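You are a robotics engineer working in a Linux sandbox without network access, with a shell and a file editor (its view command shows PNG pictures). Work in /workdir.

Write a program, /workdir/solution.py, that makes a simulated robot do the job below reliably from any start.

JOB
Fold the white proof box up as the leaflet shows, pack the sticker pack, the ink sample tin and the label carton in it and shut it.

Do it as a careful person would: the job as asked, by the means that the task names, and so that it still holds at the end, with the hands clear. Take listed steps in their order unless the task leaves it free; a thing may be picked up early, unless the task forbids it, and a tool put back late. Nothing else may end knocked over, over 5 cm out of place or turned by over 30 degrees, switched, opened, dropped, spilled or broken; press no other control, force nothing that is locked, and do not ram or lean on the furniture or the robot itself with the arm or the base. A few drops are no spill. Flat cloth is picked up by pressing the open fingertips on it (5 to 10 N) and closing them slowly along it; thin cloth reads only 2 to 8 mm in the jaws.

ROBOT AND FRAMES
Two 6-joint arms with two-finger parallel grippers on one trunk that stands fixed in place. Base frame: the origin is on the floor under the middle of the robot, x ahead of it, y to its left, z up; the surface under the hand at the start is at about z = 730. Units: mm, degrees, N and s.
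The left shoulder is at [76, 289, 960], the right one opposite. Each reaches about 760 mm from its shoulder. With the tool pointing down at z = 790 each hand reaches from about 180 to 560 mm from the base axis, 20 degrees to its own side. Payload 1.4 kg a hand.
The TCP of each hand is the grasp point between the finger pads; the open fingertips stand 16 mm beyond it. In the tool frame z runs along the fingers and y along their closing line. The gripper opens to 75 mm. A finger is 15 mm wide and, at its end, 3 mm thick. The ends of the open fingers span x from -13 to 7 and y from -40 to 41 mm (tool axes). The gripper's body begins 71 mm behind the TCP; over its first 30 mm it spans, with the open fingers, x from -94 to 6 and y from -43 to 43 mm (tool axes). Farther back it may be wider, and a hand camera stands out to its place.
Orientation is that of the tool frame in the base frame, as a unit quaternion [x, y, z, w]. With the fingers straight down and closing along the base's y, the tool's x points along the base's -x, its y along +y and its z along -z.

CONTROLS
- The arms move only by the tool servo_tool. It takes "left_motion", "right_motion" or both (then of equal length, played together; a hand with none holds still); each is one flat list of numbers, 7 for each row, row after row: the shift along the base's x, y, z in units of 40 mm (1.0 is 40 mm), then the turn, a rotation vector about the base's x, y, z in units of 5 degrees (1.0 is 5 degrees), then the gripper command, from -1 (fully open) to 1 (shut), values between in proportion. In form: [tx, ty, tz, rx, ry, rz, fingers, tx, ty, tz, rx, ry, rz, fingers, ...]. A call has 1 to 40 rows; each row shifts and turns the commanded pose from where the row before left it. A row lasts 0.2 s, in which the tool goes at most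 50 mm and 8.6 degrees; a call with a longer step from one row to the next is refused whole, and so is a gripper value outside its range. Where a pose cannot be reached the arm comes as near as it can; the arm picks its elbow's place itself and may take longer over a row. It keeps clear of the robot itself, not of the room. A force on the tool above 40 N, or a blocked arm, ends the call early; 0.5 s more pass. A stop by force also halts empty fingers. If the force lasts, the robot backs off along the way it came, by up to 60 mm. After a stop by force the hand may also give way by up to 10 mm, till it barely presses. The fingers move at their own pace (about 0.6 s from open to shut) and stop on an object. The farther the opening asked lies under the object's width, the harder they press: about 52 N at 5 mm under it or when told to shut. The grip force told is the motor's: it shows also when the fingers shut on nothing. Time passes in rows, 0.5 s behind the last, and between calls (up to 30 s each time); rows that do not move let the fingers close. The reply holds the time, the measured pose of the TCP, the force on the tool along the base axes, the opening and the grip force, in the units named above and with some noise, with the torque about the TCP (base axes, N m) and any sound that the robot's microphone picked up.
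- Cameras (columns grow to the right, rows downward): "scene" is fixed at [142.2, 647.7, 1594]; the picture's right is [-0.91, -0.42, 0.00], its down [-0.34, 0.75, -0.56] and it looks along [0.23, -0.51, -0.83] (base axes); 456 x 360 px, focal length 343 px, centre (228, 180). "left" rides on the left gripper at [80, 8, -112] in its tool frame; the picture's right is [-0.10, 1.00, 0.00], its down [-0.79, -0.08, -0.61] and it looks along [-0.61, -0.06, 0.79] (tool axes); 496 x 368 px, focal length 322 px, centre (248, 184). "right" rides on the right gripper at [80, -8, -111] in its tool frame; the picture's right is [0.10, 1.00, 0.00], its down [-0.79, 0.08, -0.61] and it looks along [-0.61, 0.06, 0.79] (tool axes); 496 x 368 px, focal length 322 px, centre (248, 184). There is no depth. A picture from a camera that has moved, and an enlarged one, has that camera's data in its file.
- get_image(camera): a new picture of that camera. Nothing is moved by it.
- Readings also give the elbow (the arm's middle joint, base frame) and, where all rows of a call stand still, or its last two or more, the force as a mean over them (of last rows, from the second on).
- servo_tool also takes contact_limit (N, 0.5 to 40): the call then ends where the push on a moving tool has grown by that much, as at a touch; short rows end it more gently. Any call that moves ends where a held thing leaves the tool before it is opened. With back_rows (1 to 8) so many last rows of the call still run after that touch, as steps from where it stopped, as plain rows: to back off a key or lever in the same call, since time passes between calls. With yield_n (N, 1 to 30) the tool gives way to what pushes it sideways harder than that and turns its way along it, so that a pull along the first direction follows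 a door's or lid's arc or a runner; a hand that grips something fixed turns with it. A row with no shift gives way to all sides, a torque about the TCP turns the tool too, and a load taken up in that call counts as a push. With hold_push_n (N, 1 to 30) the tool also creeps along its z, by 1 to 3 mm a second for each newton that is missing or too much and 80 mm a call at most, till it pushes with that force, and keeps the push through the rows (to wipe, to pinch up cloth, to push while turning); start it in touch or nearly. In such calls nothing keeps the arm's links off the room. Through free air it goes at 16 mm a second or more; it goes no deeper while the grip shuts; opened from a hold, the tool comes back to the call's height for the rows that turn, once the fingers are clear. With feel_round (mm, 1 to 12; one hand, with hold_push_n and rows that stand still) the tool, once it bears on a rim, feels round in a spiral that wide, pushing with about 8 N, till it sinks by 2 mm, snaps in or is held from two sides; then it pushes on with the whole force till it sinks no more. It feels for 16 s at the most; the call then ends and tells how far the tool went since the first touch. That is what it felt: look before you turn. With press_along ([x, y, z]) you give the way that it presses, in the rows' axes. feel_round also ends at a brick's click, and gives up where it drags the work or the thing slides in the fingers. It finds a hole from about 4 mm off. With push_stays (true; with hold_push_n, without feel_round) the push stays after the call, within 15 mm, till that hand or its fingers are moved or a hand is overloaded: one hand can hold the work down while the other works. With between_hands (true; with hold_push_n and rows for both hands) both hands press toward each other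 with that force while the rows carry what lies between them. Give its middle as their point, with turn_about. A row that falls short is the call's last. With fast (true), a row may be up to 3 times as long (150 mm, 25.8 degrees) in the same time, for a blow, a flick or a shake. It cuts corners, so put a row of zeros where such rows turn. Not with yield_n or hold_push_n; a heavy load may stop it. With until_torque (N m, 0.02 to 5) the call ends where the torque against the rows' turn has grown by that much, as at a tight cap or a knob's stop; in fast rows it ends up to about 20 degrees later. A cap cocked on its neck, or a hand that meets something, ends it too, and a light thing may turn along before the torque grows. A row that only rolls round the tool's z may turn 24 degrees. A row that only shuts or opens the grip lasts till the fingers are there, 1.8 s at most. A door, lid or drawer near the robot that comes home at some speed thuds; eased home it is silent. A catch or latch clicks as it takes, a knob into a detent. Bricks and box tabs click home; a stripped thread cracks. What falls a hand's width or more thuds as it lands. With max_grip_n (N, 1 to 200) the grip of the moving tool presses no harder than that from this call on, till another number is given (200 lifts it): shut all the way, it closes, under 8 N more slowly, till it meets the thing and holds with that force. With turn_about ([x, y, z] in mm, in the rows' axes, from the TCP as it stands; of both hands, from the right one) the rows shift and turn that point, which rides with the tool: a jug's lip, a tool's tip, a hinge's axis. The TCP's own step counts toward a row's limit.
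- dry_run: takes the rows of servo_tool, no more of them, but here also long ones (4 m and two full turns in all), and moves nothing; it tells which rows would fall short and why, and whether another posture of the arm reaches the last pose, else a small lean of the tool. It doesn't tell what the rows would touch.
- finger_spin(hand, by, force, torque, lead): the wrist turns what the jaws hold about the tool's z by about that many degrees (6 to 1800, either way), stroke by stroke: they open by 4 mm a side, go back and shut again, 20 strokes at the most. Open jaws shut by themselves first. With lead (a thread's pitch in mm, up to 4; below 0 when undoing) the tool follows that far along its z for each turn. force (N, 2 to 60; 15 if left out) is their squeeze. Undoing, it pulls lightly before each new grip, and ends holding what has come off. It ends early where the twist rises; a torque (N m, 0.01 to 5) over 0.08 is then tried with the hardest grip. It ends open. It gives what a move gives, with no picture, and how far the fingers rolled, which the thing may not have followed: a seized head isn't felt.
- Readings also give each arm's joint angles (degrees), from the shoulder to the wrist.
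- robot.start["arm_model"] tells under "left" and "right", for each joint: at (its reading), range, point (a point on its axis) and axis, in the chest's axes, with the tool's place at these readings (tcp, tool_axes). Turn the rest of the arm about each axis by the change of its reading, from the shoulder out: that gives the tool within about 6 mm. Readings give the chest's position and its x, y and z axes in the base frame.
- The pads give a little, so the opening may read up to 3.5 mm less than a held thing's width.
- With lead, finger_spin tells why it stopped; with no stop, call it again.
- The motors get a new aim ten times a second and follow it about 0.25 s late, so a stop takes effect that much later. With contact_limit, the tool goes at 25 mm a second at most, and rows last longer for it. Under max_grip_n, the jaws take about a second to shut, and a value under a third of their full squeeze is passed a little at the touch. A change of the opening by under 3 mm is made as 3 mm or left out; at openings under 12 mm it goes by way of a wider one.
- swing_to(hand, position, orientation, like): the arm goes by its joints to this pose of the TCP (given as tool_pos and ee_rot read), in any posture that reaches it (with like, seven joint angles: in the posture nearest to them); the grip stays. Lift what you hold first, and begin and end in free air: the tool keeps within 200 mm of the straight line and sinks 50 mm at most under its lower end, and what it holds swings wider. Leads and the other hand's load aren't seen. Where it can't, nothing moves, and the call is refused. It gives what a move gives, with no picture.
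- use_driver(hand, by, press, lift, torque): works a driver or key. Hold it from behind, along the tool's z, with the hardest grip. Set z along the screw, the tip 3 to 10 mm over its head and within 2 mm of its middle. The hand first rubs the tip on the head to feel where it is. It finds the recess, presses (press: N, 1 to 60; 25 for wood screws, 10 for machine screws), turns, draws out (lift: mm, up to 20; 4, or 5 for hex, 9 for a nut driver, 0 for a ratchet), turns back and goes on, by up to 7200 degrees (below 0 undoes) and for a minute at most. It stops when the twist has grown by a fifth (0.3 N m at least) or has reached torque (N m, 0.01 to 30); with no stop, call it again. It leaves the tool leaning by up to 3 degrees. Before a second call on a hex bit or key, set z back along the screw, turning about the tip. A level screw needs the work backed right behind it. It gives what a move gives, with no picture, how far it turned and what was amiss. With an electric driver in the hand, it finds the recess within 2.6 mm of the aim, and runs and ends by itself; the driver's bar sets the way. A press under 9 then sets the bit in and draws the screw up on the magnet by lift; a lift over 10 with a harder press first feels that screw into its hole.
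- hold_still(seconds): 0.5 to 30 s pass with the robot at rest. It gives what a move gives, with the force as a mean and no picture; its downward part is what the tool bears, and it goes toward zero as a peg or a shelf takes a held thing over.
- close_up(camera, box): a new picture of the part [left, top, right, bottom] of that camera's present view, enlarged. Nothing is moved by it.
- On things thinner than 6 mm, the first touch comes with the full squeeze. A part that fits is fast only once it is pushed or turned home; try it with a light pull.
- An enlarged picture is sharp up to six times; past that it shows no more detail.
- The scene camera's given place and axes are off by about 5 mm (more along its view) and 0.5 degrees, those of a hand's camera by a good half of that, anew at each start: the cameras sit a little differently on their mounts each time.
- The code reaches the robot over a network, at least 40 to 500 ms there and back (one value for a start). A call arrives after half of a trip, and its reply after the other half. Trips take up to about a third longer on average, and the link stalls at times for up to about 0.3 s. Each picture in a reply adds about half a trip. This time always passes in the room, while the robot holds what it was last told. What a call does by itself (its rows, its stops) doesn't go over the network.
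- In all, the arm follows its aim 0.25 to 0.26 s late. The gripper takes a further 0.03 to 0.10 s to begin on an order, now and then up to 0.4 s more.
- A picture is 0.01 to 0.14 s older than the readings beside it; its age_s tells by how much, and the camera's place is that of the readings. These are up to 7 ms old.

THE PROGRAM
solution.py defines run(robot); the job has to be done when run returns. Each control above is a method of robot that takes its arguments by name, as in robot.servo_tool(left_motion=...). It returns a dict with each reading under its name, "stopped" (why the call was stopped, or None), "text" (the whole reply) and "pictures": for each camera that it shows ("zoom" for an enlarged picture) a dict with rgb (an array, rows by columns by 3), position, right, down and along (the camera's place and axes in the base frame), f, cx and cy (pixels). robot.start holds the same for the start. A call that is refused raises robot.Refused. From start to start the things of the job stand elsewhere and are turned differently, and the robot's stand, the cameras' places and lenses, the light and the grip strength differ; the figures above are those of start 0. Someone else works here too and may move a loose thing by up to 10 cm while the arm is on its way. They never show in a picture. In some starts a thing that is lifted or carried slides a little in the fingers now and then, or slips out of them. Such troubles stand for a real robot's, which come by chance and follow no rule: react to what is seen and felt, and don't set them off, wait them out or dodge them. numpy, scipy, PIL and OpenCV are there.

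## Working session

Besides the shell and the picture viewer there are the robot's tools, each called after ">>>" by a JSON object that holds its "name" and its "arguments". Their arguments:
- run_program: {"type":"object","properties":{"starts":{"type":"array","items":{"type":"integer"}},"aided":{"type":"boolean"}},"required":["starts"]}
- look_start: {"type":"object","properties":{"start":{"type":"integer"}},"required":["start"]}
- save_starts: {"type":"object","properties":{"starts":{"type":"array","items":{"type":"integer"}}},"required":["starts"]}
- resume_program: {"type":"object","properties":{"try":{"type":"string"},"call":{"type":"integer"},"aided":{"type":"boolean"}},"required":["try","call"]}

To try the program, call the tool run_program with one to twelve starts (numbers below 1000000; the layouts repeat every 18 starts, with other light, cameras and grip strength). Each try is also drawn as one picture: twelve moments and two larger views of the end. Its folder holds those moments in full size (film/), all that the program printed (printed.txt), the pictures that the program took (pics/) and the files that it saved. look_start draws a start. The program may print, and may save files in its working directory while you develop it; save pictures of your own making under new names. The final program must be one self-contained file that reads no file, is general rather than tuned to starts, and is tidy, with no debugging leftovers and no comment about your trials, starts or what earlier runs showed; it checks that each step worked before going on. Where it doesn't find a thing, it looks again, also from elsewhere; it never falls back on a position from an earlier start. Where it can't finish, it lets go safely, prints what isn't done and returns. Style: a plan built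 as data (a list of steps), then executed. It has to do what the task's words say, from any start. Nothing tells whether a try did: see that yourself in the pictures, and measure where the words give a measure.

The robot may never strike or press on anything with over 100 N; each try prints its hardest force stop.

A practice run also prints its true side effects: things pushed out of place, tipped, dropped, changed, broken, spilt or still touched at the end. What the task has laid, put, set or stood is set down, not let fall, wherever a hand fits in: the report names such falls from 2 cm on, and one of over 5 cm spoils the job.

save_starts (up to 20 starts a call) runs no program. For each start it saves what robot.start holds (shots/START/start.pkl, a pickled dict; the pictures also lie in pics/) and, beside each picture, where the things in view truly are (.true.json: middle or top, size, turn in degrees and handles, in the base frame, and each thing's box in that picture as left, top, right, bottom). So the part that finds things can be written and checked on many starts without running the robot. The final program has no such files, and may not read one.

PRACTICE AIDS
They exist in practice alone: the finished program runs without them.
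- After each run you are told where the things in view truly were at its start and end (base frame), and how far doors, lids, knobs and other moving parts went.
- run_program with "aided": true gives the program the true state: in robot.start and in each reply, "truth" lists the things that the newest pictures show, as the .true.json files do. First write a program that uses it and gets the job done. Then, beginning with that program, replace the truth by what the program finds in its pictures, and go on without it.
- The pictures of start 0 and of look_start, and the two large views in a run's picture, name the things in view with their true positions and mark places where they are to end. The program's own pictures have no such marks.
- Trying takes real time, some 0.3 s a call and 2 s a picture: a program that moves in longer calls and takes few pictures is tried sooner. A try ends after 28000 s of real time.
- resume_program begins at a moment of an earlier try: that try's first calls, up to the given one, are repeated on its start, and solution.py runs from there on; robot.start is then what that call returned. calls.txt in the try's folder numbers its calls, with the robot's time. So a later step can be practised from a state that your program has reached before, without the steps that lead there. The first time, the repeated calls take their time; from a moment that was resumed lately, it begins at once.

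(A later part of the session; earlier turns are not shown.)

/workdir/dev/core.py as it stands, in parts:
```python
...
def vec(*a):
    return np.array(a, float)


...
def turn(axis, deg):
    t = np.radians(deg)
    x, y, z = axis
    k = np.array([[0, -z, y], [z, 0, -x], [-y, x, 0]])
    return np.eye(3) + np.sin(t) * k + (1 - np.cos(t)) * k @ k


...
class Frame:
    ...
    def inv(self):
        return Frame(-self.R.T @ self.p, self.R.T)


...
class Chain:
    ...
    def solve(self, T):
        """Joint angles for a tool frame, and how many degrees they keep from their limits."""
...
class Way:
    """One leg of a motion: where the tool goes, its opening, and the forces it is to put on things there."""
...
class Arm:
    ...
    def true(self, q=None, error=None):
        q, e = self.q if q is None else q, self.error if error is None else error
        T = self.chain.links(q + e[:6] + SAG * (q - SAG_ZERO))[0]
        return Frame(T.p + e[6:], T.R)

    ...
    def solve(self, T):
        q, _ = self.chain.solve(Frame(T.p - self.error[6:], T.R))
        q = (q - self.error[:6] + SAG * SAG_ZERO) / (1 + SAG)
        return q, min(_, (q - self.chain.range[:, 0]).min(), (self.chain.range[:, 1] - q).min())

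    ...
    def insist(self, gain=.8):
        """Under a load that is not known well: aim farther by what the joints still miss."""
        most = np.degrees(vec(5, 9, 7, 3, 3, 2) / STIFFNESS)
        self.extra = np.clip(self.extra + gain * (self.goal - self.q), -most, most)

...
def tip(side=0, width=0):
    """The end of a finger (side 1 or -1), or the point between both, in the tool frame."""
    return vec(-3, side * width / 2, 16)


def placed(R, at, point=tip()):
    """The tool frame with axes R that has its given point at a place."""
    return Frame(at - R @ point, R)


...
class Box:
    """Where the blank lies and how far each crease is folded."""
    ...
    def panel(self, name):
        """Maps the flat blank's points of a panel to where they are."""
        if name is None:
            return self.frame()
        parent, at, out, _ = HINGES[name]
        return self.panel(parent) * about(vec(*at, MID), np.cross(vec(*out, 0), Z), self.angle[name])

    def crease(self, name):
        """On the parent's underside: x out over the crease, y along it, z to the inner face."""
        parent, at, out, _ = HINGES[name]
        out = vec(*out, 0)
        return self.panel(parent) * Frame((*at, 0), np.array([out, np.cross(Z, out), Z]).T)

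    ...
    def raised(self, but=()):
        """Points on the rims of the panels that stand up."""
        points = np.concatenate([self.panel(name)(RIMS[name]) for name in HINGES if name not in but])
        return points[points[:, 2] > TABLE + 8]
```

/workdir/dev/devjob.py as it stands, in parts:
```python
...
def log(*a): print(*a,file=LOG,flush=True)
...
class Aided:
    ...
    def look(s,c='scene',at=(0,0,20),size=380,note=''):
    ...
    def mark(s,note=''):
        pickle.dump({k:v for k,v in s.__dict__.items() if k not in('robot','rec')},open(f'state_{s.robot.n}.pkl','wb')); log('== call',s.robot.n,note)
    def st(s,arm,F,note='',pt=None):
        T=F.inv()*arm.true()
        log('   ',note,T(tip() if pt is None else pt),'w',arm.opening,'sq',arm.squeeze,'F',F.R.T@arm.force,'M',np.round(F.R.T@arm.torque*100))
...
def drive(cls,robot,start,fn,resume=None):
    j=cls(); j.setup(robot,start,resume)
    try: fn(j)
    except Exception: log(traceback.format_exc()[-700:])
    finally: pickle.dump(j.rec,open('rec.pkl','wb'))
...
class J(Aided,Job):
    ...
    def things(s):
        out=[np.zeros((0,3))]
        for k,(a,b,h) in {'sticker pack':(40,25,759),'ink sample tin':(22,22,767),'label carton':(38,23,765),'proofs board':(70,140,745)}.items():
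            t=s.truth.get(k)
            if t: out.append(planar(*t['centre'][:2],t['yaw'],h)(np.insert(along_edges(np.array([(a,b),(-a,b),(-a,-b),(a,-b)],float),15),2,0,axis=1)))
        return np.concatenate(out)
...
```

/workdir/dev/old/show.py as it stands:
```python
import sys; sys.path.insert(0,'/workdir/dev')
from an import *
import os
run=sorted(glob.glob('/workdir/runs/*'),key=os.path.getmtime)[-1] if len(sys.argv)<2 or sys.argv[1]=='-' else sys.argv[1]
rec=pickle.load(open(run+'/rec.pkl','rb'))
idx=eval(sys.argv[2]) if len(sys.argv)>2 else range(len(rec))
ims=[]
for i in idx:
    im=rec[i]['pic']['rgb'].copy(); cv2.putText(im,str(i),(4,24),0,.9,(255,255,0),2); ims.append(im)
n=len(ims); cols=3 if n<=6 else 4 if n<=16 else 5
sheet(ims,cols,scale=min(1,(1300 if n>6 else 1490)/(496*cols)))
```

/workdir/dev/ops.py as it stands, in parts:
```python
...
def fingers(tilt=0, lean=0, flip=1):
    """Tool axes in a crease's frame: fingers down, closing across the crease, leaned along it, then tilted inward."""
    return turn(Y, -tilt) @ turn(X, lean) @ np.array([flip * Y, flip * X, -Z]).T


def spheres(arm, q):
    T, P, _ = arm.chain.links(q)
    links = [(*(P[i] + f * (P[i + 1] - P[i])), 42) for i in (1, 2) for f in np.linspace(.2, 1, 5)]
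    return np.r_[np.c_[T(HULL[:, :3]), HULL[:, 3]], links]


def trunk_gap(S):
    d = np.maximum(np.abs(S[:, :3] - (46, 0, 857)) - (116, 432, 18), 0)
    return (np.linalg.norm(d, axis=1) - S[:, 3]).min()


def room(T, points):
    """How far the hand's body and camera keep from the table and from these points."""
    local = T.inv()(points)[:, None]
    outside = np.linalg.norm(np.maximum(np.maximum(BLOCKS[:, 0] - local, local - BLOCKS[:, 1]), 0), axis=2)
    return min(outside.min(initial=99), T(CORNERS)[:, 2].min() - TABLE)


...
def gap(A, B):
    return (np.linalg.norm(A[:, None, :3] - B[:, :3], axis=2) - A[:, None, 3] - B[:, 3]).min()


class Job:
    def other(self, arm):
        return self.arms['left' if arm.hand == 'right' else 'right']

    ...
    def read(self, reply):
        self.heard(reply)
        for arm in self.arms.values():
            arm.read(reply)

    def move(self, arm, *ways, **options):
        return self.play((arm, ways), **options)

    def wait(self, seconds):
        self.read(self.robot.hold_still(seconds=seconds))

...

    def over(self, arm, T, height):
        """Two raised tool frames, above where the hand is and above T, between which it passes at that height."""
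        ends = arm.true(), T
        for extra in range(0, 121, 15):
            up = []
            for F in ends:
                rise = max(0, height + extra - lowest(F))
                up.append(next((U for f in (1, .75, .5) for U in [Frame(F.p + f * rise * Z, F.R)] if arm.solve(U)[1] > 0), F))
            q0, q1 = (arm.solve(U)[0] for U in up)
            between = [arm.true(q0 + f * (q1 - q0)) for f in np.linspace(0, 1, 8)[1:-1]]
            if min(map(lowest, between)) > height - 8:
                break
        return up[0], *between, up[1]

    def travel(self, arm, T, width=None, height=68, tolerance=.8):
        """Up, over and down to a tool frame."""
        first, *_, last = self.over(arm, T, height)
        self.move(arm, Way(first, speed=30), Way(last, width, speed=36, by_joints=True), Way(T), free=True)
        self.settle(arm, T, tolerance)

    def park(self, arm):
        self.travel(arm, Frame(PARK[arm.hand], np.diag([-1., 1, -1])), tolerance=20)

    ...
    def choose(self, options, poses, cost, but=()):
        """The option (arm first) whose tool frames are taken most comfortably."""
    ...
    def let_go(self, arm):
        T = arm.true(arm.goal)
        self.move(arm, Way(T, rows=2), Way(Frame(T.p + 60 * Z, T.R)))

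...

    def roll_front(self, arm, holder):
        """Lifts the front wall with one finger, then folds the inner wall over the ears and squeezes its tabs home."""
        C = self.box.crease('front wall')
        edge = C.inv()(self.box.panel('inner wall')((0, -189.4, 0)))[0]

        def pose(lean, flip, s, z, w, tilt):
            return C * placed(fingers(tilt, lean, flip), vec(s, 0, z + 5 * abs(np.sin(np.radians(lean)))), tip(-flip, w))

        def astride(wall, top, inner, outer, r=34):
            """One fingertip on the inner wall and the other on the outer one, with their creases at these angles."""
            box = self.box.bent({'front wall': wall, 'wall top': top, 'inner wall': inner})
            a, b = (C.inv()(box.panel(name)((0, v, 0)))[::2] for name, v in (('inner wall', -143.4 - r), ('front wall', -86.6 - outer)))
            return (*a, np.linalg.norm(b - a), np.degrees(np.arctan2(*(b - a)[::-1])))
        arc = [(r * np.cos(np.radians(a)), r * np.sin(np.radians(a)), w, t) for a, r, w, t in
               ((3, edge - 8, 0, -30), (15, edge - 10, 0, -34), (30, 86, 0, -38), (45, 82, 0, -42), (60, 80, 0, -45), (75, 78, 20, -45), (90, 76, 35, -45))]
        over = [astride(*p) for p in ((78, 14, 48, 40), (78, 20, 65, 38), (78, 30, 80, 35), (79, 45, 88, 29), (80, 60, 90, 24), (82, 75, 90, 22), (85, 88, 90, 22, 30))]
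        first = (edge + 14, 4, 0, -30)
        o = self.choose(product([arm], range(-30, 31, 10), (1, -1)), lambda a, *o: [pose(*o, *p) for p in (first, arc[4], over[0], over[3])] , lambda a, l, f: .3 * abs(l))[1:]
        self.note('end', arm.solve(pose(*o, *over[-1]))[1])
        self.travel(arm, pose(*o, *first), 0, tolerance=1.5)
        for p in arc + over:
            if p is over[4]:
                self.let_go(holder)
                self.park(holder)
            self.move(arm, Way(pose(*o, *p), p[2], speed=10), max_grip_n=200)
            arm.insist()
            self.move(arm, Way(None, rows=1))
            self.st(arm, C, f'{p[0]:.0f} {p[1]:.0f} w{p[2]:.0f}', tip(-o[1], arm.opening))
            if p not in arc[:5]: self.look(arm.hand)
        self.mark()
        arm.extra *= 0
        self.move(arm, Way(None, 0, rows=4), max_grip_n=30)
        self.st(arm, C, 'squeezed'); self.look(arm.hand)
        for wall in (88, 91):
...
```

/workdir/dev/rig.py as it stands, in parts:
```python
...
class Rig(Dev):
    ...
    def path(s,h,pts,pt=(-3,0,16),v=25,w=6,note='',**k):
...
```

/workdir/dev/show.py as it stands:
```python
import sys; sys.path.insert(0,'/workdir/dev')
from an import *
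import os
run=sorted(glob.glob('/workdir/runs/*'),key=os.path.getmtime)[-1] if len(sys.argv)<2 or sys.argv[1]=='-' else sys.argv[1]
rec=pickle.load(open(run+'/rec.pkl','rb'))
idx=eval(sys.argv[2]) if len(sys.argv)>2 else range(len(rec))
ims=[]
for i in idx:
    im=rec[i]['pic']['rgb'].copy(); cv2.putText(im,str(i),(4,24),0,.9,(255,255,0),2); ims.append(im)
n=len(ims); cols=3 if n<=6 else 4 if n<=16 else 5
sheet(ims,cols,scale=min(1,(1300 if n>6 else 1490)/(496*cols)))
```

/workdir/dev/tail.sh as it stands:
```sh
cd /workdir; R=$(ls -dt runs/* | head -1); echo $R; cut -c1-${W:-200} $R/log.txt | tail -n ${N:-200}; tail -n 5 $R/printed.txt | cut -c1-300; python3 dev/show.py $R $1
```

```bash
cd /workdir; W=170 sh dev/tail.sh | grep -v -e zoom -e "dry every"
```

```text
runs/046_start13
   choose 12 left (0, -40)
  pic0  [386.1 194.   -7.6] z 731.0 tilt 0 LS=75 RS=82 IW=14? LFE=84 RFE=81 LBE=84 RBE=81
== call 140 
   choose 12 right (0, -1)
   end -3.5922338649615995
    94 5 w0 [102.7   2.7   2.4] w 0.0 sq 39.1 F [ 6.8 -0.1  2.7] M [-2. -1.  7.]
    89 24 w0 [97.7  2.7 17.8] w 0.0 sq 39.0 F [5.7 2.3 0.7] M [  7. -17.  -6.]
    74 43 w0 [72.1 -3.3 42.8] w 0.0 sq 38.5 F [ 1.4  2.8 -1.9] M [-3. -9. -2.]
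    58 58 w0 [54.2 -2.2 60.4] w 0.0 sq 38.9 F [ 1.3  2.3 -1.1] M [ -0. -13.  -4.]
    40 69 w0 [34.  -2.4 74.8] w 0.0 sq 38.6 F [ 4.  -0.6  0.2] M [-1. -0. -2.]
    20 75 w20 [16.1  2.  81.2] w 19.8 sq 0.1 F [ 3.6 -2.3  1.9] M [-4. -4.  3.]
  pic1  [386.  194.   -7.6] z 731.0 tilt 0 LS=75 RS=81 FW=61 WT=11 IW=37 LFE=84 RFE=83 LBE=84 RBE=81
    0 76 w35 [-5.7  0.9 83.6] w 34.9 sq 0.5 F [ 3.4 -2.3  3.2] M [-0.  2.  0.]
  pic2  [385.9 194.1  -7.9] z 731.0 tilt 0 LS=75 RS=80 FW=75 WT=11 IW=37 LFE=85 RFE=86 LBE=84 RBE=81
    -15 80 w47 [-18.1   1.1  83.7] w 47.0 sq 0.5 F [0.6 1.4 1.7] M [4. 6. 2.]
  pic3  [385.9 194.1  -7.9] z 731.0 tilt 0 LS=75 RS=80 FW=84 WT=9 IW=34 LFE=88 RFE=88 LBE=84 RBE=81
    -23 69 w44 [-29.2   0.7  77.1] w 44.2 sq 0.9 F [0.  0.5 3.9] M [-7.  2.  3.]
  pic4  [385.9 194.1  -7.9] z 731.0 tilt 0 LS=76 RS=80 FW=91 WT=10 IW=38 LFE=93 RFE=94 LBE=84 RBE=81
    -26 54 w39 [-34.3   1.3  65.3] w 39.4 sq 1.2 F [ 2.1 -0.5  7.2] M [-9.  9.  0.]
  pic5  [385.9 194.1  -7.9] z 731.0 tilt 0 LS=77 RS=80 FW=92 WT=16 IW=54 LFE=97 RFE=99 LBE=84 RBE=81
    -24 39 w32 [-30.9   0.9  54.7] w 32.6 sq 1.3 F [ 1.9 -0.  11.5] M [-8. 10. 11.]
  pic6  [385.9 194.1  -7.9] z 731.0 tilt 0 LS=78 RS=80 FW=92 WT=14 IW=73 LFE=98 RFE=99 LBE=84 RBE=81
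    -19 30 w26 [-28.    0.9  47.1] w 27.2 sq 8.4 F [ 0.7  0.7 16.4] M [-16. -11.   5.]
  pic7  [386. 195.  -8.] z 731.0 tilt 0 LS=80 RS=81 FW=91 WT=8 IW=93 LFE=95 RFE=95 LBE=84 RBE=81
    -14 23 w18 [-24.2   4.1  39.6] w 18.9 sq 3.2 F [-1.1  2.3 19.2] M [-19.   6.   5.]
  pic8  [387. 196.  -8.] z 731.0 tilt 0 LS=83 RS=83 FW=91 WT=17 IW=112 LFE=91 RFE=91 LBE=84 RBE=81
ark()
                                                 ~~~~~~~~~~~~^^^^^
  File "/workdir/dev/ops.py", line 269, in roll_front
    self.move(arm, Way(pose(*o, *p), p[2], speed=10), max_grip_n=200)
    ~~~~~~~~~^^^^^^^^^^^^^^^^^^^^^^^^^^^^^^^^^^^^^^^^^^^^^^^^^^^^^^^^
  File "/workdir/dev/ops.py", line 69, in move
    return self.play((arm, ways), **options)
           ~~~~~~~~~^^^^^^^^^^^^^^^^^^^^^^^^
  File "/workdir/dev/ops.py", line 48, in play
    rows = {arm.hand: arm.rows(ways) for arm, ways in parts}
                      ~~~~~~~~^^^^^^
  File "/workdir/dev/core.py", line 179, in rows
    raise Trouble(f'the {self.hand} hand does not reach')
core.Trouble: the right hand does not reach
```

```bash
cd /workdir; python3 - <<'E'
s=open('dev/ops.py').read()
a=s.index("    def roll_front(")
s=s[:a]+'''    def roll_front(self, arm, holder):
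        """Lifts the front wall with one finger, then folds the inner wall over the ears and squeezes its tabs home."""
        C = self.box.crease('front wall')
        edge = C.inv()(self.box.panel('inner wall')((0, -189.4, 0)))[0]

        def pose(lean, flip, s, z, w, tilt, *force):
            return C * placed(fingers(tilt, lean, flip), vec(s, 0, z + 5 * abs(np.sin(np.radians(lean)))), tip(-flip, w))
        # the inner fingertip's way out from the crease and up, the opening, the tilt, and its push out and up
        under = [(edge + 14, 4, 0, -30, 0, 0), (edge - 8, 5, 0, -30, 0, 0), (edge - 12, 22, 0, -32, -1, 1), (72, 41, 0, -35, -2, 2), (56, 56, 0, -38, -3, 2),
                 (39, 68, 0, -40, -3, 1), (20, 76, 0, -40, -3, 0), (0, 81, 30, -35, -3, -1), (-15, 80, 60, -30, -2, -2)]
        over = [(-23, 69, 60, -25, -1, -5), (-26, 55, 55, -20, 0, -9), (-25, 42, 45, -15, 1, -13), (-22, 32, 34, -10, 1, -14), (-17, 24, 20, -5, 0, -14), (-9, 18, 8, 0, 0, -12)]
        o = self.choose(product([arm], range(-40, 41, 10), (1, -1)), lambda a, *o: [pose(*o, *p) for p in (under[0], under[5], over[0], over[3], over[5])] , lambda a, l, f: .3 * abs(l))[1:]
        self.travel(arm, pose(*o, *under[0]), 0, tolerance=1.5)
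        for p in under[1:] + over:
            if p is over[2]:
                self.let_go(holder)
                self.park(holder)
            self.move(arm, Way(pose(*o, *p), p[2], [(tip(-o[1], p[2]), C.R @ (p[4], 0, p[5]))], speed=10), max_grip_n=200)
            self.st(arm, C, f'{p[0]:.0f} {p[1]:.0f} w{p[2]:.0f}', tip(-o[1], arm.opening))
            if p not in under[:5]: self.look(arm.hand)
        self.mark()
        self.move(arm, Way(pose(*o, *p), 0, [(tip(), -20 * Z)], rows=4))
        self.st(arm, C, 'squeezed'); self.look(arm.hand)
        self.move(arm, Way(pose(*o, *p), 30, rows=3), Way(pose(*o, -18, 75, 30, 0)))
        self.look(arm.hand); self.look()
'''
open('dev/ops.py','w').write(s)
E
cat > solution.py <<'E'
import sys
sys.path.insert(0,'/workdir/dev')
from devjob import *
def run(robot): drive(J,robot,13,go,('046_start13',140))
def go(j):
    L,R=j.arms['left'],j.arms['right']
    j.roll_front(R,L); j.mark()
E
python3 dev/mock.py 13 | grep -v dry
```

```text
   choose 12 right (10, -1)
== call 168 
== call 173 
```

>>> {"name": "resume_program", "arguments": {"try": "046_start13", "call": 140, "aided": true}}

```text
start 13: the program ran to its end; ended at 396 s after 35 calls; force stops 0; side effects: proof box inner is still touched; picture: runs/047_start13/film.png
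truly, at the start (base frame, mm): white proof box middle [362.0, 59.0, 731.0], turned -11.0 degrees; sticker pack middle [306.0, -268.0, 749.0], turned -82.0 degrees; white proof box inside top [362.0, 61.0, 733.0], turned -11.0 degrees; ink sample tin middle [394.0, -265.0, 753.0], turned -85.0 degrees; label carton middle [483.0, -249.0, 752.0], turned -89.0 degrees; white proof box left side middle [247.0, 81.0, 731.0], turned to 0.0 degrees (shut 90.0, open 0.0); proofs board middle [398.0, -260.0, 737.0], turned -85.0 degrees; white proof box left front ear middle [226.0, -29.0, 731.0], turned to -0.0 degrees (shut 90.0, open 0.0); white proof box front wall middle [340.0, -51.0, 731.0], turned to -0.0 degrees (shut 90.0, open 0.0); white proof box inner wall middle [330.0, -106.0, 731.0], turned to -0.0 degrees (shut 90.0, open 0.0); white proof box wall top middle [335.0, -79.0, 731.0], turned to -0.0 degrees (shut 90.0, open 0.0); white proof box left back ear middle [269.0, 190.0, 731.0], turned to 0.0 degrees (shut 90.0, open 0.0); white proof box back wall middle [383.0, 169.0, 731.0], turned to -0.0 degrees (shut 90.0, open 0.0); white proof box right side middle [476.0, 37.0, 731.0], turned to 0.0 degrees (shut 90.0, open 0.0); white proof box right front ear middle [455.0, -74.0, 731.0], turned to -0.0 degrees (shut 90.0, open 0.0); white proof box right back ear middle [497.0, 146.0, 731.0], turned to 0.0 degrees (shut 90.0, open 0.0)
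truly, at the end (base frame, mm): white proof box middle [395.0, 218.0, 733.0], turned -7.0 degrees; sticker pack middle [306.0, -268.0, 749.0], turned -82.0 degrees; white proof box inside top [395.0, 219.0, 734.0], turned -7.0 degrees; ink sample tin middle [394.0, -265.0, 753.0], turned -85.0 degrees; label carton middle [483.0, -249.0, 752.0], turned -89.0 degrees; white proof box inner wall middle [380.0, 97.0, 805.0], turned to 19.8 degrees (shut 90.0, open 0.0); white proof box wall top middle [381.0, 101.0, 778.0], turned to 8.1 degrees (shut 90.0, open 0.0); white proof box front wall middle [383.0, 117.0, 754.0], turned to 53.7 degrees (shut 90.0, open 0.0); white proof box left front ear middle [315.0, 140.0, 766.0], turned to 83.7 degrees (shut 90.0, open 0.0); white proof box right front ear middle [452.0, 124.0, 764.0], turned to 83.4 degrees (shut 90.0, open 0.0); white proof box left side middle [297.0, 229.0, 757.0], turned to 74.8 degrees (shut 90.0, open 0.0); white proof box right side middle [490.0, 207.0, 757.0], turned to 78.9 degrees (shut 90.0, open 0.0); white proof box left lid wing middle [315.0, 450.0, 732.0], turned to 0.1 degrees (shut 90.0, open 0.0); white proof box left back ear middle [334.0, 312.0, 763.0], turned to 83.2 degrees (shut 90.0, open 0.0); white proof box right back ear middle [474.0, 297.0, 761.0], turned to 80.9 degrees (shut 90.0, open 0.0); white proof box back wall middle [408.0, 329.0, 732.0], turned to 0.7 degrees (shut 90.0, open 0.0)
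truly, parts that move: white proof box left side turns from 90 (shut) to 0 (open) degrees: 0 at the start, 0 to 75.4 on the way, 74.8 at the end; white proof box left front ear turns from 90 (shut) to 0 (open) degrees: -0 at the start, -0 to 90.4 on the way, 83.7 at the end; white proof box front wall turns from 90 (shut) to 0 (open) degrees: -0 at the start, -0 to 90.5 on the way, 53.7 at the end; white proof box inner wall turns from 90 (shut) to 0 (open) degrees: -0 at the start, -0 to 44.6 on the way, 19.8 at the end; white proof box wall top turns from 90 (shut) to 0 (open) degrees: -0 at the start, -0.1 to 15.2 on the way, 8.1 at the end; white proof box left back ear turns from 90 (shut) to 0 (open) degrees: 0 at the start, 0 to 83.6 on the way, 83.2 at the end; white proof box back wall turns from 90 (shut) to 0 (open) degrees: -0 at the start, -0.1 to 1 on the way, 0.7 at the end; white proof box right side turns from 90 (shut) to 0 (open) degrees: 0 at the start, 0 to 82.1 on the way, 78.9 at the end
```

```bash
cd /workdir; W=170 sh dev/tail.sh | grep -v -e zoom -e "dry every"
```

```text
runs/047_start13
   choose 12 right (10, -1)
    94 5 w0 [102.6   4.6   2.8] w 0.0 sq 38.7 F [ 5.2 -0.7  2.3] M [-1.  5.  4.]
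    90 22 w0 [95.4  4.3 22.7] w 0.0 sq 38.7 F [ 2.7  1.9 -0.8] M [ 6. -7. -1.]
    72 41 w0 [68.9  5.7 49.2] w 0.0 sq 38.6 F [ 3.2 -1.1 -1.4] M [  2. -10.  -2.]
    56 56 w0 [47.8  6.4 68.4] w 0.0 sq 39.2 F [ 4.2 -1.9 -2.4] M [ 0. -8. -8.]
    39 68 w0 [25.6 10.2 86.6] w 0.0 sq 38.7 F [ 3.  -0.8 -0.1] M [  3. -13.   2.]
  pic0  [386.  194.   -7.6] z 731.0 tilt 0 LS=75 RS=82 FW=51 WT=12 IW=40 LFE=84 RFE=81 LBE=84 RBE=81
    20 76 w0 [ 8.4  5.7 89.5] w 0.0 sq 39.0 F [ 4.5 -1.6  1.3] M [ 4. -0.  3.]
  pic1  [386.  194.   -7.6] z 731.0 tilt 0 LS=75 RS=81 FW=63 WT=12 IW=40 LFE=84 RFE=83 LBE=84 RBE=81
    0 81 w30 [-3.3  3.8 84.3] w 30.1 sq 1.0 F [ 4.5 -3.1  1.5] M [ 0. -3. -7.]
  pic2  [386.  194.   -7.6] z 731.0 tilt 0 LS=75 RS=80 FW=65 WT=8 IW=29 LFE=84 RFE=84 LBE=84 RBE=81
    -15 80 w60 [-10.9   3.2  73.7] w 60.2 sq 0.3 F [ 3.5 -0.5  1.7] M [-0.  1.  3.]
  pic3  [386.  194.   -7.6] z 731.0 tilt 0 LS=75 RS=80 FW=45 WT=4 IW=22 LFE=84 RFE=84 LBE=84 RBE=81
    -23 69 w60 [-5.2 -8.2 43.1] w 60.2 sq 0.8 F [ 4.7 -2.3  0.8] M [5. 5. 5.]
  pic4  [386.  194.   -7.6] z 731.0 tilt 0 LS=75 RS=80 FW=34 WT=3 IW=21 LFE=84 RFE=84 LBE=84 RBE=81
    -26 55 w55 [ 16.3 -15.5   9.8] w 55.0 sq 0.3 F [ 4.4 -2.4  1.1] M [-1.  8. -2.]
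  pic5  [386.  194.   -7.6] z 731.0 tilt 0 LS=75 RS=80 FW=26 WT=3 IW=21 LFE=84 RFE=84 LBE=84 RBE=81
    -25 42 w45 [ 19.  -16.    8.1] w 45.4 sq 1.3 F [ 3.1 -1.2  8.5] M [ 1. 26. -5.]
  pic6  [386. 193.  -8.] z 732.0 tilt 0 LS=75 RS=80 FW=26 WT=8 IW=31 LFE=84 RFE=83 LBE=84 RBE=81
    -22 32 w34 [ 20.3 -15.7   8.4] w 34.9 sq 1.6 F [ 4.2 -0.7 11.1] M [-3. 37. -2.]
  pic7  [386. 191.  -8.] z 732.0 tilt 0 LS=75 RS=80 FW=27 WT=13 IW=42 LFE=84 RFE=83 LBE=84 RBE=81
    -17 24 w20 [ 21.5 -14.3  17.3] w 21.8 sq 10.3 F [ 3.1  0.5 15.2] M [-10.  21.  -5.]
  pic8  [386. 192.  -7.] z 732.0 tilt 0 LS=75 RS=80 FW=42 WT=15 IW=32 LFE=84 RFE=83 LBE=84 RBE=81
  !! 169 stopped in row 2 (right hand): the held thing left the tool; the commanded pose is now the measured one
    -9 18 w8 [  8.5 -11.5  36.3] w 9.6 sq 5.0 F [-0.9  0.9  0.7] M [-6. 10. -2.]
  pic9  [386. 191.  -7.] z 732.0 tilt 0 LS=75 RS=79 FW=76 WT=10 IW=14 LFE=85 RFE=86 LBE=84 RBE=81
== call 170 
    squeezed [  9.  -12.1  28.7] w 2.6 sq 52.4 F [ 1.1  0.5 28.6] M [-39. -17.   0.]
  pic10  [388. 185.  -8.] z 732.0 tilt 0 LS=75 RS=79 FW=90 WT=1 IW=3 LFE=90 RFE=90 LBE=83 RBE=81
  pic11  [395. 218.  -7.] z 733.0 tilt 1 LS=75 RS=79 FW=54 WT=8 IW=20 BW=1 LFE=84 RFE=83 LBE=83 RBE=81
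  pic12  [395. 218.  -7.] z 733.0 tilt 1 LS=75 RS=79 FW=54 WT=8 IW=20 BW=1 LFE=84 RFE=83 LBE=83 RBE=81
== call 175 
```

```bash
cd /workdir; python3 - <<'E'
s=open('dev/ops.py').read()
s=s.replace("    def over(self, arm, T, height):",'''    def track(self, arm, T, width=None, tolerance=2.5, tries=3, **options):
        """Goes to a tool frame against a load that is not known, by aiming farther as long as the tool falls short."""
        self.move(arm, Way(T, width, speed=10), **options)
        for _ in range(tries):
            if np.linalg.norm(arm.true()(tip()) - T(tip())) < tolerance:
                break
            arm.insist()
            self.move(arm, Way(T, rows=1), **options)

    def over(self, arm, T, height):''')
a=s.index("        # the inner fingertip's way out")
s=s[:a]+'''        # the inner fingertip's way out from the crease and up, the opening and the tilt
        under = [(edge + 14, 4, 0, -30), (edge - 8, 5, 0, -30), (edge - 12, 22, 0, -32), (72, 41, 0, -35), (56, 56, 0, -38),
                 (39, 68, 0, -40), (20, 76, 0, -40), (0, 80, 0, -35), (-14, 78, 0, -30)]
        over = [(-22, 68, 0, -25), (-25, 56, 50, -20), (-25, 45, 50, -15), (-22, 34, 40, -10), (-17, 26, 24, -5), (-9, 20, 8, 0)]
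        o = self.choose(product([arm], range(-40, 41, 10), (1, -1)), lambda a, *o: [pose(*o, *p) for p in (under[0], under[5], over[0], over[3], over[5])] , lambda a, l, f: .3 * abs(l))[1:]
        self.travel(arm, pose(*o, *under[0]), 0, tolerance=1.5)
        for p in under[1:] + over:
            if p is over[2]:
                self.let_go(holder)
                self.park(holder)
            self.track(arm, pose(*o, *p), p[2], max_grip_n=200)
            self.st(arm, C, f'{p[0]:.0f} {p[1]:.0f} w{p[2]:.0f}', tip(-o[1], arm.opening))
            if p not in under[:5]: self.look(arm.hand)
        self.mark()
        self.move(arm, Way(None, 0, rows=4))
        self.st(arm, C, 'squeezed'); self.look(arm.hand)
        arm.extra *= 0
        self.move(arm, Way(None, rows=2), Way(pose(*o, *p), 30, rows=3), Way(pose(*o, -18, 75, 30, 0)))
        self.look(arm.hand); self.look()
'''
open('dev/ops.py','w').write(s)
E
python3 dev/mock.py 13 | grep -v dry
```

```text
   choose 12 right (10, -1)
== call 168 
== call 173 
```

>>> {"name": "resume_program", "arguments": {"try": "046_start13", "call": 140, "aided": true}}

```text
start 13: the program ran to its end; ended at 429 s after 73 calls; force stops 0; side effects: proof box front is still touched; proof box inner is still touched; picture: runs/048_start13/film.png
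truly, at the start (base frame, mm): white proof box middle [362.0, 59.0, 731.0], turned -11.0 degrees; sticker pack middle [306.0, -268.0, 749.0], turned -82.0 degrees; white proof box inside top [362.0, 61.0, 733.0], turned -11.0 degrees; ink sample tin middle [394.0, -265.0, 753.0], turned -85.0 degrees; label carton middle [483.0, -249.0, 752.0], turned -89.0 degrees; white proof box left side middle [247.0, 81.0, 731.0], turned to 0.0 degrees (shut 90.0, open 0.0); proofs board middle [398.0, -260.0, 737.0], turned -85.0 degrees; white proof box left front ear middle [226.0, -29.0, 731.0], turned to -0.0 degrees (shut 90.0, open 0.0); white proof box front wall middle [340.0, -51.0, 731.0], turned to -0.0 degrees (shut 90.0, open 0.0); white proof box inner wall middle [330.0, -106.0, 731.0], turned to -0.0 degrees (shut 90.0, open 0.0); white proof box wall top middle [335.0, -79.0, 731.0], turned to -0.0 degrees (shut 90.0, open 0.0); white proof box left back ear middle [269.0, 190.0, 731.0], turned to 0.0 degrees (shut 90.0, open 0.0); white proof box back wall middle [383.0, 169.0, 731.0], turned to -0.0 degrees (shut 90.0, open 0.0); white proof box right side middle [476.0, 37.0, 731.0], turned to 0.0 degrees (shut 90.0, open 0.0); white proof box right front ear middle [455.0, -74.0, 731.0], turned to -0.0 degrees (shut 90.0, open 0.0); white proof box right back ear middle [497.0, 146.0, 731.0], turned to 0.0 degrees (shut 90.0, open 0.0)
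truly, at the end (base frame, mm): white proof box middle [382.0, 176.0, 780.0], turned -8.0 degrees; sticker pack middle [306.0, -268.0, 749.0], turned -82.0 degrees; white proof box inside top [382.0, 178.0, 781.0], turned -8.0 degrees; ink sample tin middle [394.0, -265.0, 753.0], turned -85.0 degrees; label carton middle [483.0, -249.0, 752.0], turned -89.0 degrees; white proof box inner wall middle [373.0, 111.0, 824.0], turned to 108.5 degrees (shut 90.0, open 0.0); white proof box front wall middle [371.0, 94.0, 818.0], turned to 88.5 degrees (shut 90.0, open 0.0); white proof box wall top middle [371.0, 100.0, 845.0], turned to 43.6 degrees (shut 90.0, open 0.0); white proof box left front ear middle [308.0, 107.0, 818.0], turned to 89.5 degrees (shut 90.0, open 0.0); white proof box right front ear middle [434.0, 90.0, 818.0], turned to 89.5 degrees (shut 90.0, open 0.0); white proof box left side middle [291.0, 193.0, 805.0], turned to 87.3 degrees (shut 90.0, open 0.0); white proof box right side middle [474.0, 167.0, 805.0], turned to 87.3 degrees (shut 90.0, open 0.0); white proof box left back ear middle [330.0, 274.0, 793.0], turned to 83.3 degrees (shut 90.0, open 0.0); white proof box right back ear middle [459.0, 257.0, 793.0], turned to 81.0 degrees (shut 90.0, open 0.0); white proof box back wall middle [397.0, 286.0, 763.0], turned to 0.0 degrees (shut 90.0, open 0.0); white proof box left lid wing middle [307.0, 408.0, 748.0], turned to 0.1 degrees (shut 90.0, open 0.0)
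truly, parts that move: white proof box left side turns from 90 (shut) to 0 (open) degrees: 0 at the start, 0 to 87.8 on the way, 87.3 at the end; white proof box left front ear turns from 90 (shut) to 0 (open) degrees: -0 at the start, -0 to 99.7 on the way, 89.5 at the end; white proof box front wall turns from 90 (shut) to 0 (open) degrees: -0 at the start, -0 to 92.5 on the way, 88.5 at the end; white proof box inner wall turns from 90 (shut) to 0 (open) degrees: -0 at the start, -0 to 125.4 on the way, 108.5 at the end; white proof box wall top turns from 90 (shut) to 0 (open) degrees: -0 at the start, -0.5 to 59.6 on the way, 43.6 at the end; white proof box left back ear turns from 90 (shut) to 0 (open) degrees: 0 at the start, 0 to 83.6 on the way, 83.3 at the end; white proof box back wall turns from 90 (shut) to 0 (open) degrees: -0 at the start, -2 to 0.9 on the way, 0 at the end; white proof box right side turns from 90 (shut) to 0 (open) degrees: 0 at the start, 0 to 87.8 on the way, 87.3 at the end
```

```bash
cd /workdir; W=170 sh dev/tail.sh | grep -v -e zoom -e "dry every"
```

```text
runs/048_start13
   choose 12 right (10, -1)
    94 5 w0 [101.2   3.4   1.3] w 0.0 sq 39.2 F [8.  0.1 1.7] M [13. -9. -6.]
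    90 22 w0 [86.4 -6.4 25.4] w 0.0 sq 38.4 F [ 5.3 -0.7  0.7] M [ 7. -1. -5.]
    72 41 w0 [70.2 -3.6 42.7] w 0.0 sq 38.9 F [ 0.3 -0.1 -2.9] M [-1.  3.  0.]
    56 56 w0 [55.7  1.3 58.4] w 0.0 sq 39.2 F [ 3.  -1.2 -1.9] M [ 0. -8.  1.]
    39 68 w0 [34.5  3.3 75.2] w 0.0 sq 39.1 F [1.9 0.6 1.1] M [-3.  2.  2.]
  pic0  [385.9 194.8  -7.9] z 731.0 tilt 0 LS=75 RS=82 FW=50 WT=9 IW=34 LFE=84 RFE=81 LBE=84 RBE=81
    20 76 w0 [20.8  0.5 77.1] w 0.0 sq 39.2 F [ 5.7 -1.2  0.8] M [ 3. -3.  4.]
  pic1  [385.9 194.8  -7.9] z 731.0 tilt 0 LS=75 RS=81 FW=61 WT=9 IW=33 LFE=84 RFE=83 LBE=84 RBE=81
    0 80 w0 [-1.9 -1.2 82.5] w 0.0 sq 38.8 F [ 2.5 -1.2  2. ] M [-3. -4. -2.]
  pic2  [385.9 194.8  -7.9] z 731.0 tilt 0 LS=75 RS=80 FW=77 WT=9 IW=33 LFE=86 RFE=87 LBE=84 RBE=81
    -14 78 w0 [-15.9   1.2  80.7] w 0.0 sq 38.8 F [0.1 0.4 2.3] M [-4.  0.  5.]
  pic3  [385.9 194.8  -7.9] z 731.0 tilt 0 LS=75 RS=80 FW=88 WT=9 IW=33 LFE=89 RFE=89 LBE=84 RBE=81
    -22 68 w0 [-26.1   1.2  72.3] w 0.0 sq 38.7 F [ 3.3 -2.3  5.1] M [-6. -2.  2.]
  pic4  [385.9 194.8  -7.9] z 731.0 tilt 0 LS=76 RS=80 FW=91 WT=12 IW=44 LFE=94 RFE=96 LBE=84 RBE=81
    -25 56 w50 [-32.    2.3  60.8] w 50.6 sq 2.5 F [-3.7  1.7  6.3] M [-7. 21.  2.]
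  pic5  [385.9 194.8  -7.9] z 731.0 tilt 0 LS=77 RS=80 FW=89 WT=15 IW=67 LFE=95 RFE=90 LBE=84 RBE=81
    -25 45 w50 [-30.5   1.6  48.4] w 50.9 sq 2.3 F [-4.6 -0.   8. ] M [ 0. 14.  0.]
  pic6  [386. 193.  -8.] z 731.0 tilt 0 LS=81 RS=80 FW=89 WT=13 IW=89 LFE=95 RFE=90 LBE=84 RBE=81
    -22 34 w40 [-23.4   1.5  35.9] w 40.0 sq 1.6 F [ 2.4 -2.  12.1] M [-14.  26.  -1.]
  pic7  [385. 189.  -8.] z 731.0 tilt 0 LS=82 RS=82 FW=91 WT=16 IW=106 LFE=91 RFE=91 LBE=84 RBE=81
  !! 201 stopped in row 1 (right hand): the held thing left the tool; the commanded pose is now the measured one
    -17 26 w24 [-14.1   3.6  20.7] w 26.2 sq 17.3 F [-0.7  1.3 -1.7] M [-1. -9.  2.]
  pic8  [387. 182.  -8.] z 750.0 tilt 2 LS=86 RS=86 FW=90 WT=29 IW=125 BW=-2 LFE=90 RFE=90 LBE=83 RBE=81
    -9 20 w8 [-9.   0.4 20.8] w 9.9 sq 15.1 F [ 0.1 -0.1 -1.2] M [-1. -9.  2.]
  pic9  [386. 192.  -8.] z 746.0 tilt 2 LS=88 RS=88 FW=90 WT=58 IW=121 LFE=90 RFE=90 LBE=83 RBE=81
== call 208 
    squeezed [-4.  -0.7 14.9] w 8.6 sq 46.5 F [-4.8  2.1 -1.3] M [ 2. -8. -3.]
  pic10  [385. 193.  -8.] z 741.0 tilt 2 LS=88 RS=88 FW=90 WT=60 IW=120 BW=-1 LFE=90 RFE=90 LBE=83 RBE=81
  pic11  [382. 176.  -8.] z 780.0 tilt 9 LS=87 RS=87 FW=88 WT=44 IW=108 LFE=90 RFE=90 LBE=83 RBE=81
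  pic12  [382. 176.  -8.] z 780.0 tilt 9 LS=87 RS=87 FW=88 WT=44 IW=108 LFE=90 RFE=90 LBE=83 RBE=81
== call 213 
```

```bash
cd /workdir; python3 - <<'E'
s=open('dev/ops.py').read()
s=s.replace("vec(s, 0, z + 5 * abs(np.sin(np.radians(lean)))), tip(-flip, w))\n        # the inner","vec(s, -35, z + 5 * abs(np.sin(np.radians(lean)))), tip(-flip, w))\n        # the inner")
a=s.index("        o = self.choose(product([arm], range(-40, 41, 10), (1, -1)), lambda a, *o: [pose(*o, *p) for p in (under[0]")
s=s[:a]+'''        o = self.choose(product([arm], (20, 30), (1, -1)), lambda a, *o: [pose(*o, *p) for p in (under[0], under[5], over[0], over[3], over[5])] , lambda a, l, f: .3 * abs(l - 25))[1:]
        self.travel(arm, pose(*o, *under[0]), 0, tolerance=1.5)
        for p in under[1:] + over:
            self.track(arm, pose(*o, *p), p[2], max_grip_n=200)
            self.st(arm, C, f'{p[0]:.0f} {p[1]:.0f} w{p[2]:.0f}', tip(-o[1], arm.opening))
            if p in over: self.look(arm.hand)
        self.move(arm, Way(None, 0, rows=4))
        self.st(arm, C, 'squeezed'); self.look(arm.hand)
        self.let_go(holder)
        self.mark()

    def press_top(self, arm):
        C = self.box.crease('front wall')

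        def pose(arm, yaw, lean, tilt, z):
            return C * placed(turn(Y, -tilt) @ turn(X, lean) @ turn(Z, yaw) @ fingers(), vec(-4, 60, z))
        o = self.choose(product([arm], (60, 90, 120, 240, 270, 300), (-20, -10, 0, 10), (0, 10, 20)), lambda *o: [pose(*o, 70), pose(*o, 52)], lambda a, y, l, t: .2 * (abs(l) + t))
        self.travel(arm, pose(*o, 66), 0)
        self.move(arm, Way(pose(*o, 55), speed=8))
        for force in (8, 16, 24, 30, 35):
            self.move(arm, Way(pose(*o, 53), push=[(tip(), -force * Z)]))
            self.wait(3)
            self.st(arm, C, f'press {force}')
            self.look('right')
        self.wait(15)
        self.look(arm.hand)
        self.mark()
        self.let_go(arm)
        self.look(arm.hand)
'''
open('dev/ops.py','w').write(s)
E
cat > solution.py <<'E'
import sys
sys.path.insert(0,'/workdir/dev')
from devjob import *
def run(robot): drive(J,robot,13,go,('046_start13',140))
def go(j):
    L,R=j.arms['left'],j.arms['right']
    j.roll_front(R,L); j.press_top(L)
E
python3 dev/mock.py 13 | grep -v dry; python3 -c "
import sys; sys.path.insert(0,'dev')
from core import *
print(Box(0,0,0).crease('front wall').R)"
```

```text
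workdir/dev/devjob.py", line 54, in drive
  File "/workdir/solution.py", line 7, in go
  File "/workdir/dev/ops.py", line 265, in roll_front
  File "/workdir/dev/ops.py", line 143, in choose
core.Trouble: out of reach


[[ 0.  1.  0.]
 [-1.  0.  0.]
 [ 0.  0.  1.]]
```

```bash
cd /workdir; cat >> dev/devjob.py <<'E'
def why(j,options,poses,but=(),top=6):
    points=np.r_[j.box.raised(but),j.things()]; out=[]
    for o in options:
        arm=o[0]; beside=spheres(j.other(arm),j.other(arm).q); M=[]
        for T in poses(*o):
            q,m=arm.solve(T); S=spheres(arm,q); M.append([m,room(T,points)-3,trunk_gap(S)/2,gap(S,beside)/2])
        M=np.array(M); out.append((M.min(),o[1:],M.min(0),M.argmin(0)))
    for r in sorted(out,key=lambda r:-r[0])[:top]: log('why',r[1],'ik,room,trunk,other',r[2],r[3])
_choose=Job.choose
def choose(j,options,poses,cost,but=()):
    options=list(options)
    try: return _choose(j,options,poses,cost,but)
    except Trouble:
        why(j,options,poses,but); raise
J.choose=choose
E
python3 dev/mock.py 13 | grep -v dry | grep why
```

```text
why (20, -1) ik,room,trunk,other [29.8 41.3 -1.8 17. ] [4 4 0 4]
why (20, 1) ik,room,trunk,other [ 7.2 25.1 -5.6 35.2] [0 0 0 4]
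why (30, -1) ik,room,trunk,other [29.2 29.8 -5.9 20.6] [0 0 1 4]
why (30, 1) ik,room,trunk,other [ 11.4   7.8 -19.7  39.8] [0 0 0 2]
```

```bash
cd /workdir; python3 - <<'E'
s=open('dev/ops.py').read()
s=s.replace("""        def pose(lean, flip, s, z, w, tilt, *force):
""","""        def pose(lean, flip, s, z, w, tilt):
            lean *= np.clip((70 - s) / 70, 0, 1)
""")
open('dev/ops.py','w').write(s)
E
python3 dev/mock.py 13 | grep -v dry
```

```text
   choose 6.3 right (20, -1)
== call 165 
   choose 11.4 left (240, -10, 0)
== call 185 
```

>>> {"name": "resume_program", "arguments": {"try": "046_start13", "call": 140, "aided": true}}

```text
start 13: the program ran to its end; ended at 471 s after 94 calls; force stops 0; side effects: proof box is still touched; proof box front is still touched; proof box roll is still touched; proof box inner is still touched; picture: runs/049_start13/film.png
truly, at the start (base frame, mm): white proof box middle [362.0, 59.0, 731.0], turned -11.0 degrees; sticker pack middle [306.0, -268.0, 749.0], turned -82.0 degrees; white proof box inside top [362.0, 61.0, 733.0], turned -11.0 degrees; ink sample tin middle [394.0, -265.0, 753.0], turned -85.0 degrees; label carton middle [483.0, -249.0, 752.0], turned -89.0 degrees; white proof box left side middle [247.0, 81.0, 731.0], turned to 0.0 degrees (shut 90.0, open 0.0); proofs board middle [398.0, -260.0, 737.0], turned -85.0 degrees; white proof box left front ear middle [226.0, -29.0, 731.0], turned to -0.0 degrees (shut 90.0, open 0.0); white proof box front wall middle [340.0, -51.0, 731.0], turned to -0.0 degrees (shut 90.0, open 0.0); white proof box inner wall middle [330.0, -106.0, 731.0], turned to -0.0 degrees (shut 90.0, open 0.0); white proof box wall top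 middle [335.0, -79.0, 731.0], turned to -0.0 degrees (shut 90.0, open 0.0); white proof box left back ear middle [269.0, 190.0, 731.0], turned to 0.0 degrees (shut 90.0, open 0.0); white proof box back wall middle [383.0, 169.0, 731.0], turned to -0.0 degrees (shut 90.0, open 0.0); white proof box right side middle [476.0, 37.0, 731.0], turned to 0.0 degrees (shut 90.0, open 0.0); white proof box right front ear middle [455.0, -74.0, 731.0], turned to -0.0 degrees (shut 90.0, open 0.0); white proof box right back ear middle [497.0, 146.0, 731.0], turned to 0.0 degrees (shut 90.0, open 0.0)
truly, at the end (base frame, mm): white proof box middle [365.0, 193.0, 737.0], turned -8.0 degrees; sticker pack middle [306.0, -268.0, 749.0], turned -82.0 degrees; white proof box inside top [365.0, 195.0, 739.0], turned -8.0 degrees; ink sample tin middle [394.0, -265.0, 753.0], turned -85.0 degrees; label carton middle [483.0, -249.0, 752.0], turned -89.0 degrees; white proof box left front ear middle [292.0, 120.0, 767.0], turned to 89.9 degrees (shut 90.0, open 0.0); white proof box front wall middle [354.0, 108.0, 762.0], turned to 90.5 degrees (shut 90.0, open 0.0); white proof box inner wall middle [355.0, 114.0, 766.0], turned to 119.3 degrees (shut 90.0, open 0.0); white proof box right front ear middle [416.0, 101.0, 759.0], turned to 89.9 degrees (shut 90.0, open 0.0); white proof box wall top middle [356.0, 111.0, 789.0], turned to 60.3 degrees (shut 90.0, open 0.0); white proof box right side middle [458.0, 180.0, 757.0], turned to 88.0 degrees (shut 90.0, open 0.0); white proof box left side middle [275.0, 207.0, 768.0], turned to 88.0 degrees (shut 90.0, open 0.0); white proof box left back ear middle [315.0, 288.0, 767.0], turned to 83.6 degrees (shut 90.0, open 0.0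); white proof box right back ear middle [443.0, 270.0, 759.0], turned to 81.0 degrees (shut 90.0, open 0.0); white proof box back wall middle [381.0, 304.0, 737.0], turned to 0.6 degrees (shut 90.0, open 0.0); white proof box lid middle [397.0, 409.0, 740.0], turned to 0.6 degrees (shut 90.0, open 0.0)
truly, parts that move: white proof box left side turns from 90 (shut) to 0 (open) degrees: 0 at the start, 0 to 88 on the way, 88 at the end; white proof box left front ear turns from 90 (shut) to 0 (open) degrees: -0 at the start, -0 to 100.5 on the way, 89.9 at the end; white proof box front wall turns from 90 (shut) to 0 (open) degrees: -0 at the start, -0 to 92.6 on the way, 90.5 at the end; white proof box inner wall turns from 90 (shut) to 0 (open) degrees: -0 at the start, -0 to 122.6 on the way, 119.3 at the end; white proof box wall top turns from 90 (shut) to 0 (open) degrees: -0 at the start, -1.8 to 60.3 on the way, 60.3 at the end; white proof box left back ear turns from 90 (shut) to 0 (open) degrees: 0 at the start, 0 to 83.6 on the way, 83.6 at the end; white proof box back wall turns from 90 (shut) to 0 (open) degrees: -0 at the start, -0 to 4 on the way, 0.6 at the end; white proof box right side turns from 90 (shut) to 0 (open) degrees: 0 at the start, 0 to 88 on the way, 88 at the end
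```

```bash
cd /workdir; W=170 sh dev/tail.sh | grep -v -e zoom -e "dry every" | tail -n +9
```

```text
    0 80 w0 [ -5.3 -32.9  86.7] w 0.0 sq 38.8 F [0.7 0.6 2.6] M [ 2.  0. -5.]
    -14 78 w0 [-14.4 -34.4  81.1] w 0.0 sq 39.2 F [2.5 0.3 2.5] M [-3.  5. -2.]
    -22 68 w0 [-26.8 -34.3  72.9] w 0.0 sq 38.4 F [0.9 1.1 5.7] M [-4. -4.  2.]
  pic0  [384.8 197.9  -9.5] z 731.0 tilt 0 LS=76 RS=80 FW=91 WT=12 IW=42 LFE=94 RFE=96 LBE=84 RBE=81
    -25 56 w50 [-30.6 -34.2  62.2] w 50.6 sq 1.9 F [ 1.3 -0.3  8.1] M [-3. 22.  1.]
  pic1  [384.8 197.9  -9.5] z 731.0 tilt 0 LS=77 RS=80 FW=91 WT=17 IW=60 LFE=98 RFE=95 LBE=84 RBE=81
    -25 45 w50 [-32.2 -33.   54.6] w 50.6 sq 1.8 F [ 1.3 -0.9 14.4] M [-10.  29.   8.]
  pic2  [384.8 197.9  -9.5] z 731.0 tilt 0 LS=79 RS=80 FW=92 WT=16 IW=74 LFE=100 RFE=102 LBE=84 RBE=81
  !! 192 right hand out of reach, approached as far as the arm can: row 1 (row 1: the arm would meet the robot's body; short by 4.0 mm and 1.0 degrees)
    -22 34 w40 [-29.  -35.1  47.2] w 39.7 sq 0.5 F [ 2.4 -1.6 22.5] M [-11.  32.  11.]
  pic3  [384.8 197.9  -9.5] z 731.0 tilt 0 LS=81 RS=81 FW=92 WT=16 IW=82 LFE=100 RFE=100 LBE=84 RBE=81
  !! 197 stopped in row 1 (right hand): the held thing left the tool; the commanded pose is now the measured one
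    -17 26 w24 [-22.4 -28.4   7. ] w 24.3 sq 1.8 F [0.1 0.3 0.8] M [-3.  5.  0.]
  pic4  [382.9 194.9  -8.4] z 732.0 tilt 0 LS=87 RS=87 FW=90 WT=41 IW=120 LFE=90 RFE=90 LBE=84 RBE=81
    -9 20 w8 [ -6.2 -35.7  17.2] w 9.9 sq 15.8 F [-1.1  1.7 -2.2] M [-2. -2. -4.]
  pic5  [378.2 190.8  -9. ] z 737.0 tilt 4 LS=88 RS=88 FW=90 WT=58 IW=121 BW=4 LFE=90 RFE=90 LBE=84 RBE=81
    squeezed [  2.1 -37.1  17.1] w 9.0 sq 52.0 F [-2.4  1.7 -3.3] M [ -8. -23.  -8.]
  pic6  [375.8 187.7  -9. ] z 738.0 tilt 3 LS=88 RS=88 FW=90 WT=60 IW=120 BW=3 LFE=90 RFE=90 LBE=84 RBE=81
== call 206 
   dry left hand would fall short: row 5, 6, 7, 8, 9, 10 (row 5: the arm would meet the other arm; short by 4.0 mm and 4.0 degrees; another posture of the ar
   dry left hand would fall short: row 6, 7, 8, 9, 10 (row 6: the arm would meet the other arm; short by 25.0 mm and 23.0 degrees; another posture of the arm
   dry left hand would fall short: row 5, 6, 7, 8, 9, 10 (row 5: the arm would meet the other arm; short by 7.0 mm and 7.0 degrees; no clear posture reaches 
   choose 6.9 left (120, -10, 10)
    press 8 [-4.8 55.  55.1] w 0.0 sq 40.1 F [0.9 1.7 9.7] M [-9.  2.  0.]
  pic7  [365. 193.  -9.] z 738.0 tilt 4 LS=88 RS=88 FW=90 WT=60 IW=119 BW=1 LID=1 LFE=90 RFE=90 LBE=84 RBE=81
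    press 16 [-5.3 54.7 52.5] w 0.0 sq 39.8 F [ 0.7  0.3 17.7] M [-5. -2.  4.]
  pic8  [365. 193.  -9.] z 738.0 tilt 4 LS=88 RS=88 FW=90 WT=60 IW=119 BW=1 LID=1 LFE=90 RFE=90 LBE=84 RBE=81
  !! 222 left hand out of reach, approached as far as the arm can: row 2 (row 2: the arm would meet the other arm; short by 11.0 mm and 1.0 degrees)
    press 24 [-5.6 54.8 52.2] w 0.0 sq 40.3 F [ 2.   2.9 21.6] M [-11.   1.   3.]
  pic9  [365. 193.  -9.] z 738.0 tilt 4 LS=88 RS=88 FW=90 WT=60 IW=119 BW=1 LID=1 LFE=90 RFE=90 LBE=84 RBE=81
  !! 225 left hand out of reach, approached as far as the arm can: row 1 (row 1: the arm would meet the other arm; short by 39.0 mm and 7.0 degrees)
    press 30 [-5.6 54.8 52.2] w 0.0 sq 39.6 F [ 1.6  2.5 21.9] M [-14.   3.   6.]
  pic10  [365. 193.  -9.] z 738.0 tilt 4 LS=88 RS=88 FW=90 WT=60 IW=119 BW=1 LID=1 LFE=90 RFE=90 LBE=84 RBE=81
  !! 228 left hand out of reach, approached as far as the arm can: row 1 (row 1: the arm would meet the other arm; short by 37.0 mm and 7.0 degrees)
    press 35 [-5.8 54.3 51.9] w 0.0 sq 40.5 F [ 1.1  2.5 21.2] M [-17.   4.   5.]
  pic11  [365. 193.  -9.] z 738.0 tilt 4 LS=88 RS=88 FW=90 WT=60 IW=119 BW=1 LID=1 LFE=90 RFE=90 LBE=84 RBE=81
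  pic12  [365. 193.  -8.] z 737.0 tilt 4 LS=88 RS=88 FW=90 WT=60 IW=119 BW=1 LID=1 LFE=90 RFE=90 LBE=84 RBE=81
== call 232 
  !! 233 left hand out of reach, approached as far as the arm can: row 1 (row 1: the arm would meet the other arm; short by 28.0 mm and 6.0 degrees)
  pic13  [365. 193.  -8.] z 737.0 tilt 4 LS=88 RS=88 FW=90 WT=60 IW=119 BW=1 LID=1 LFE=90 RFE=90 LBE=84 RBE=81
```

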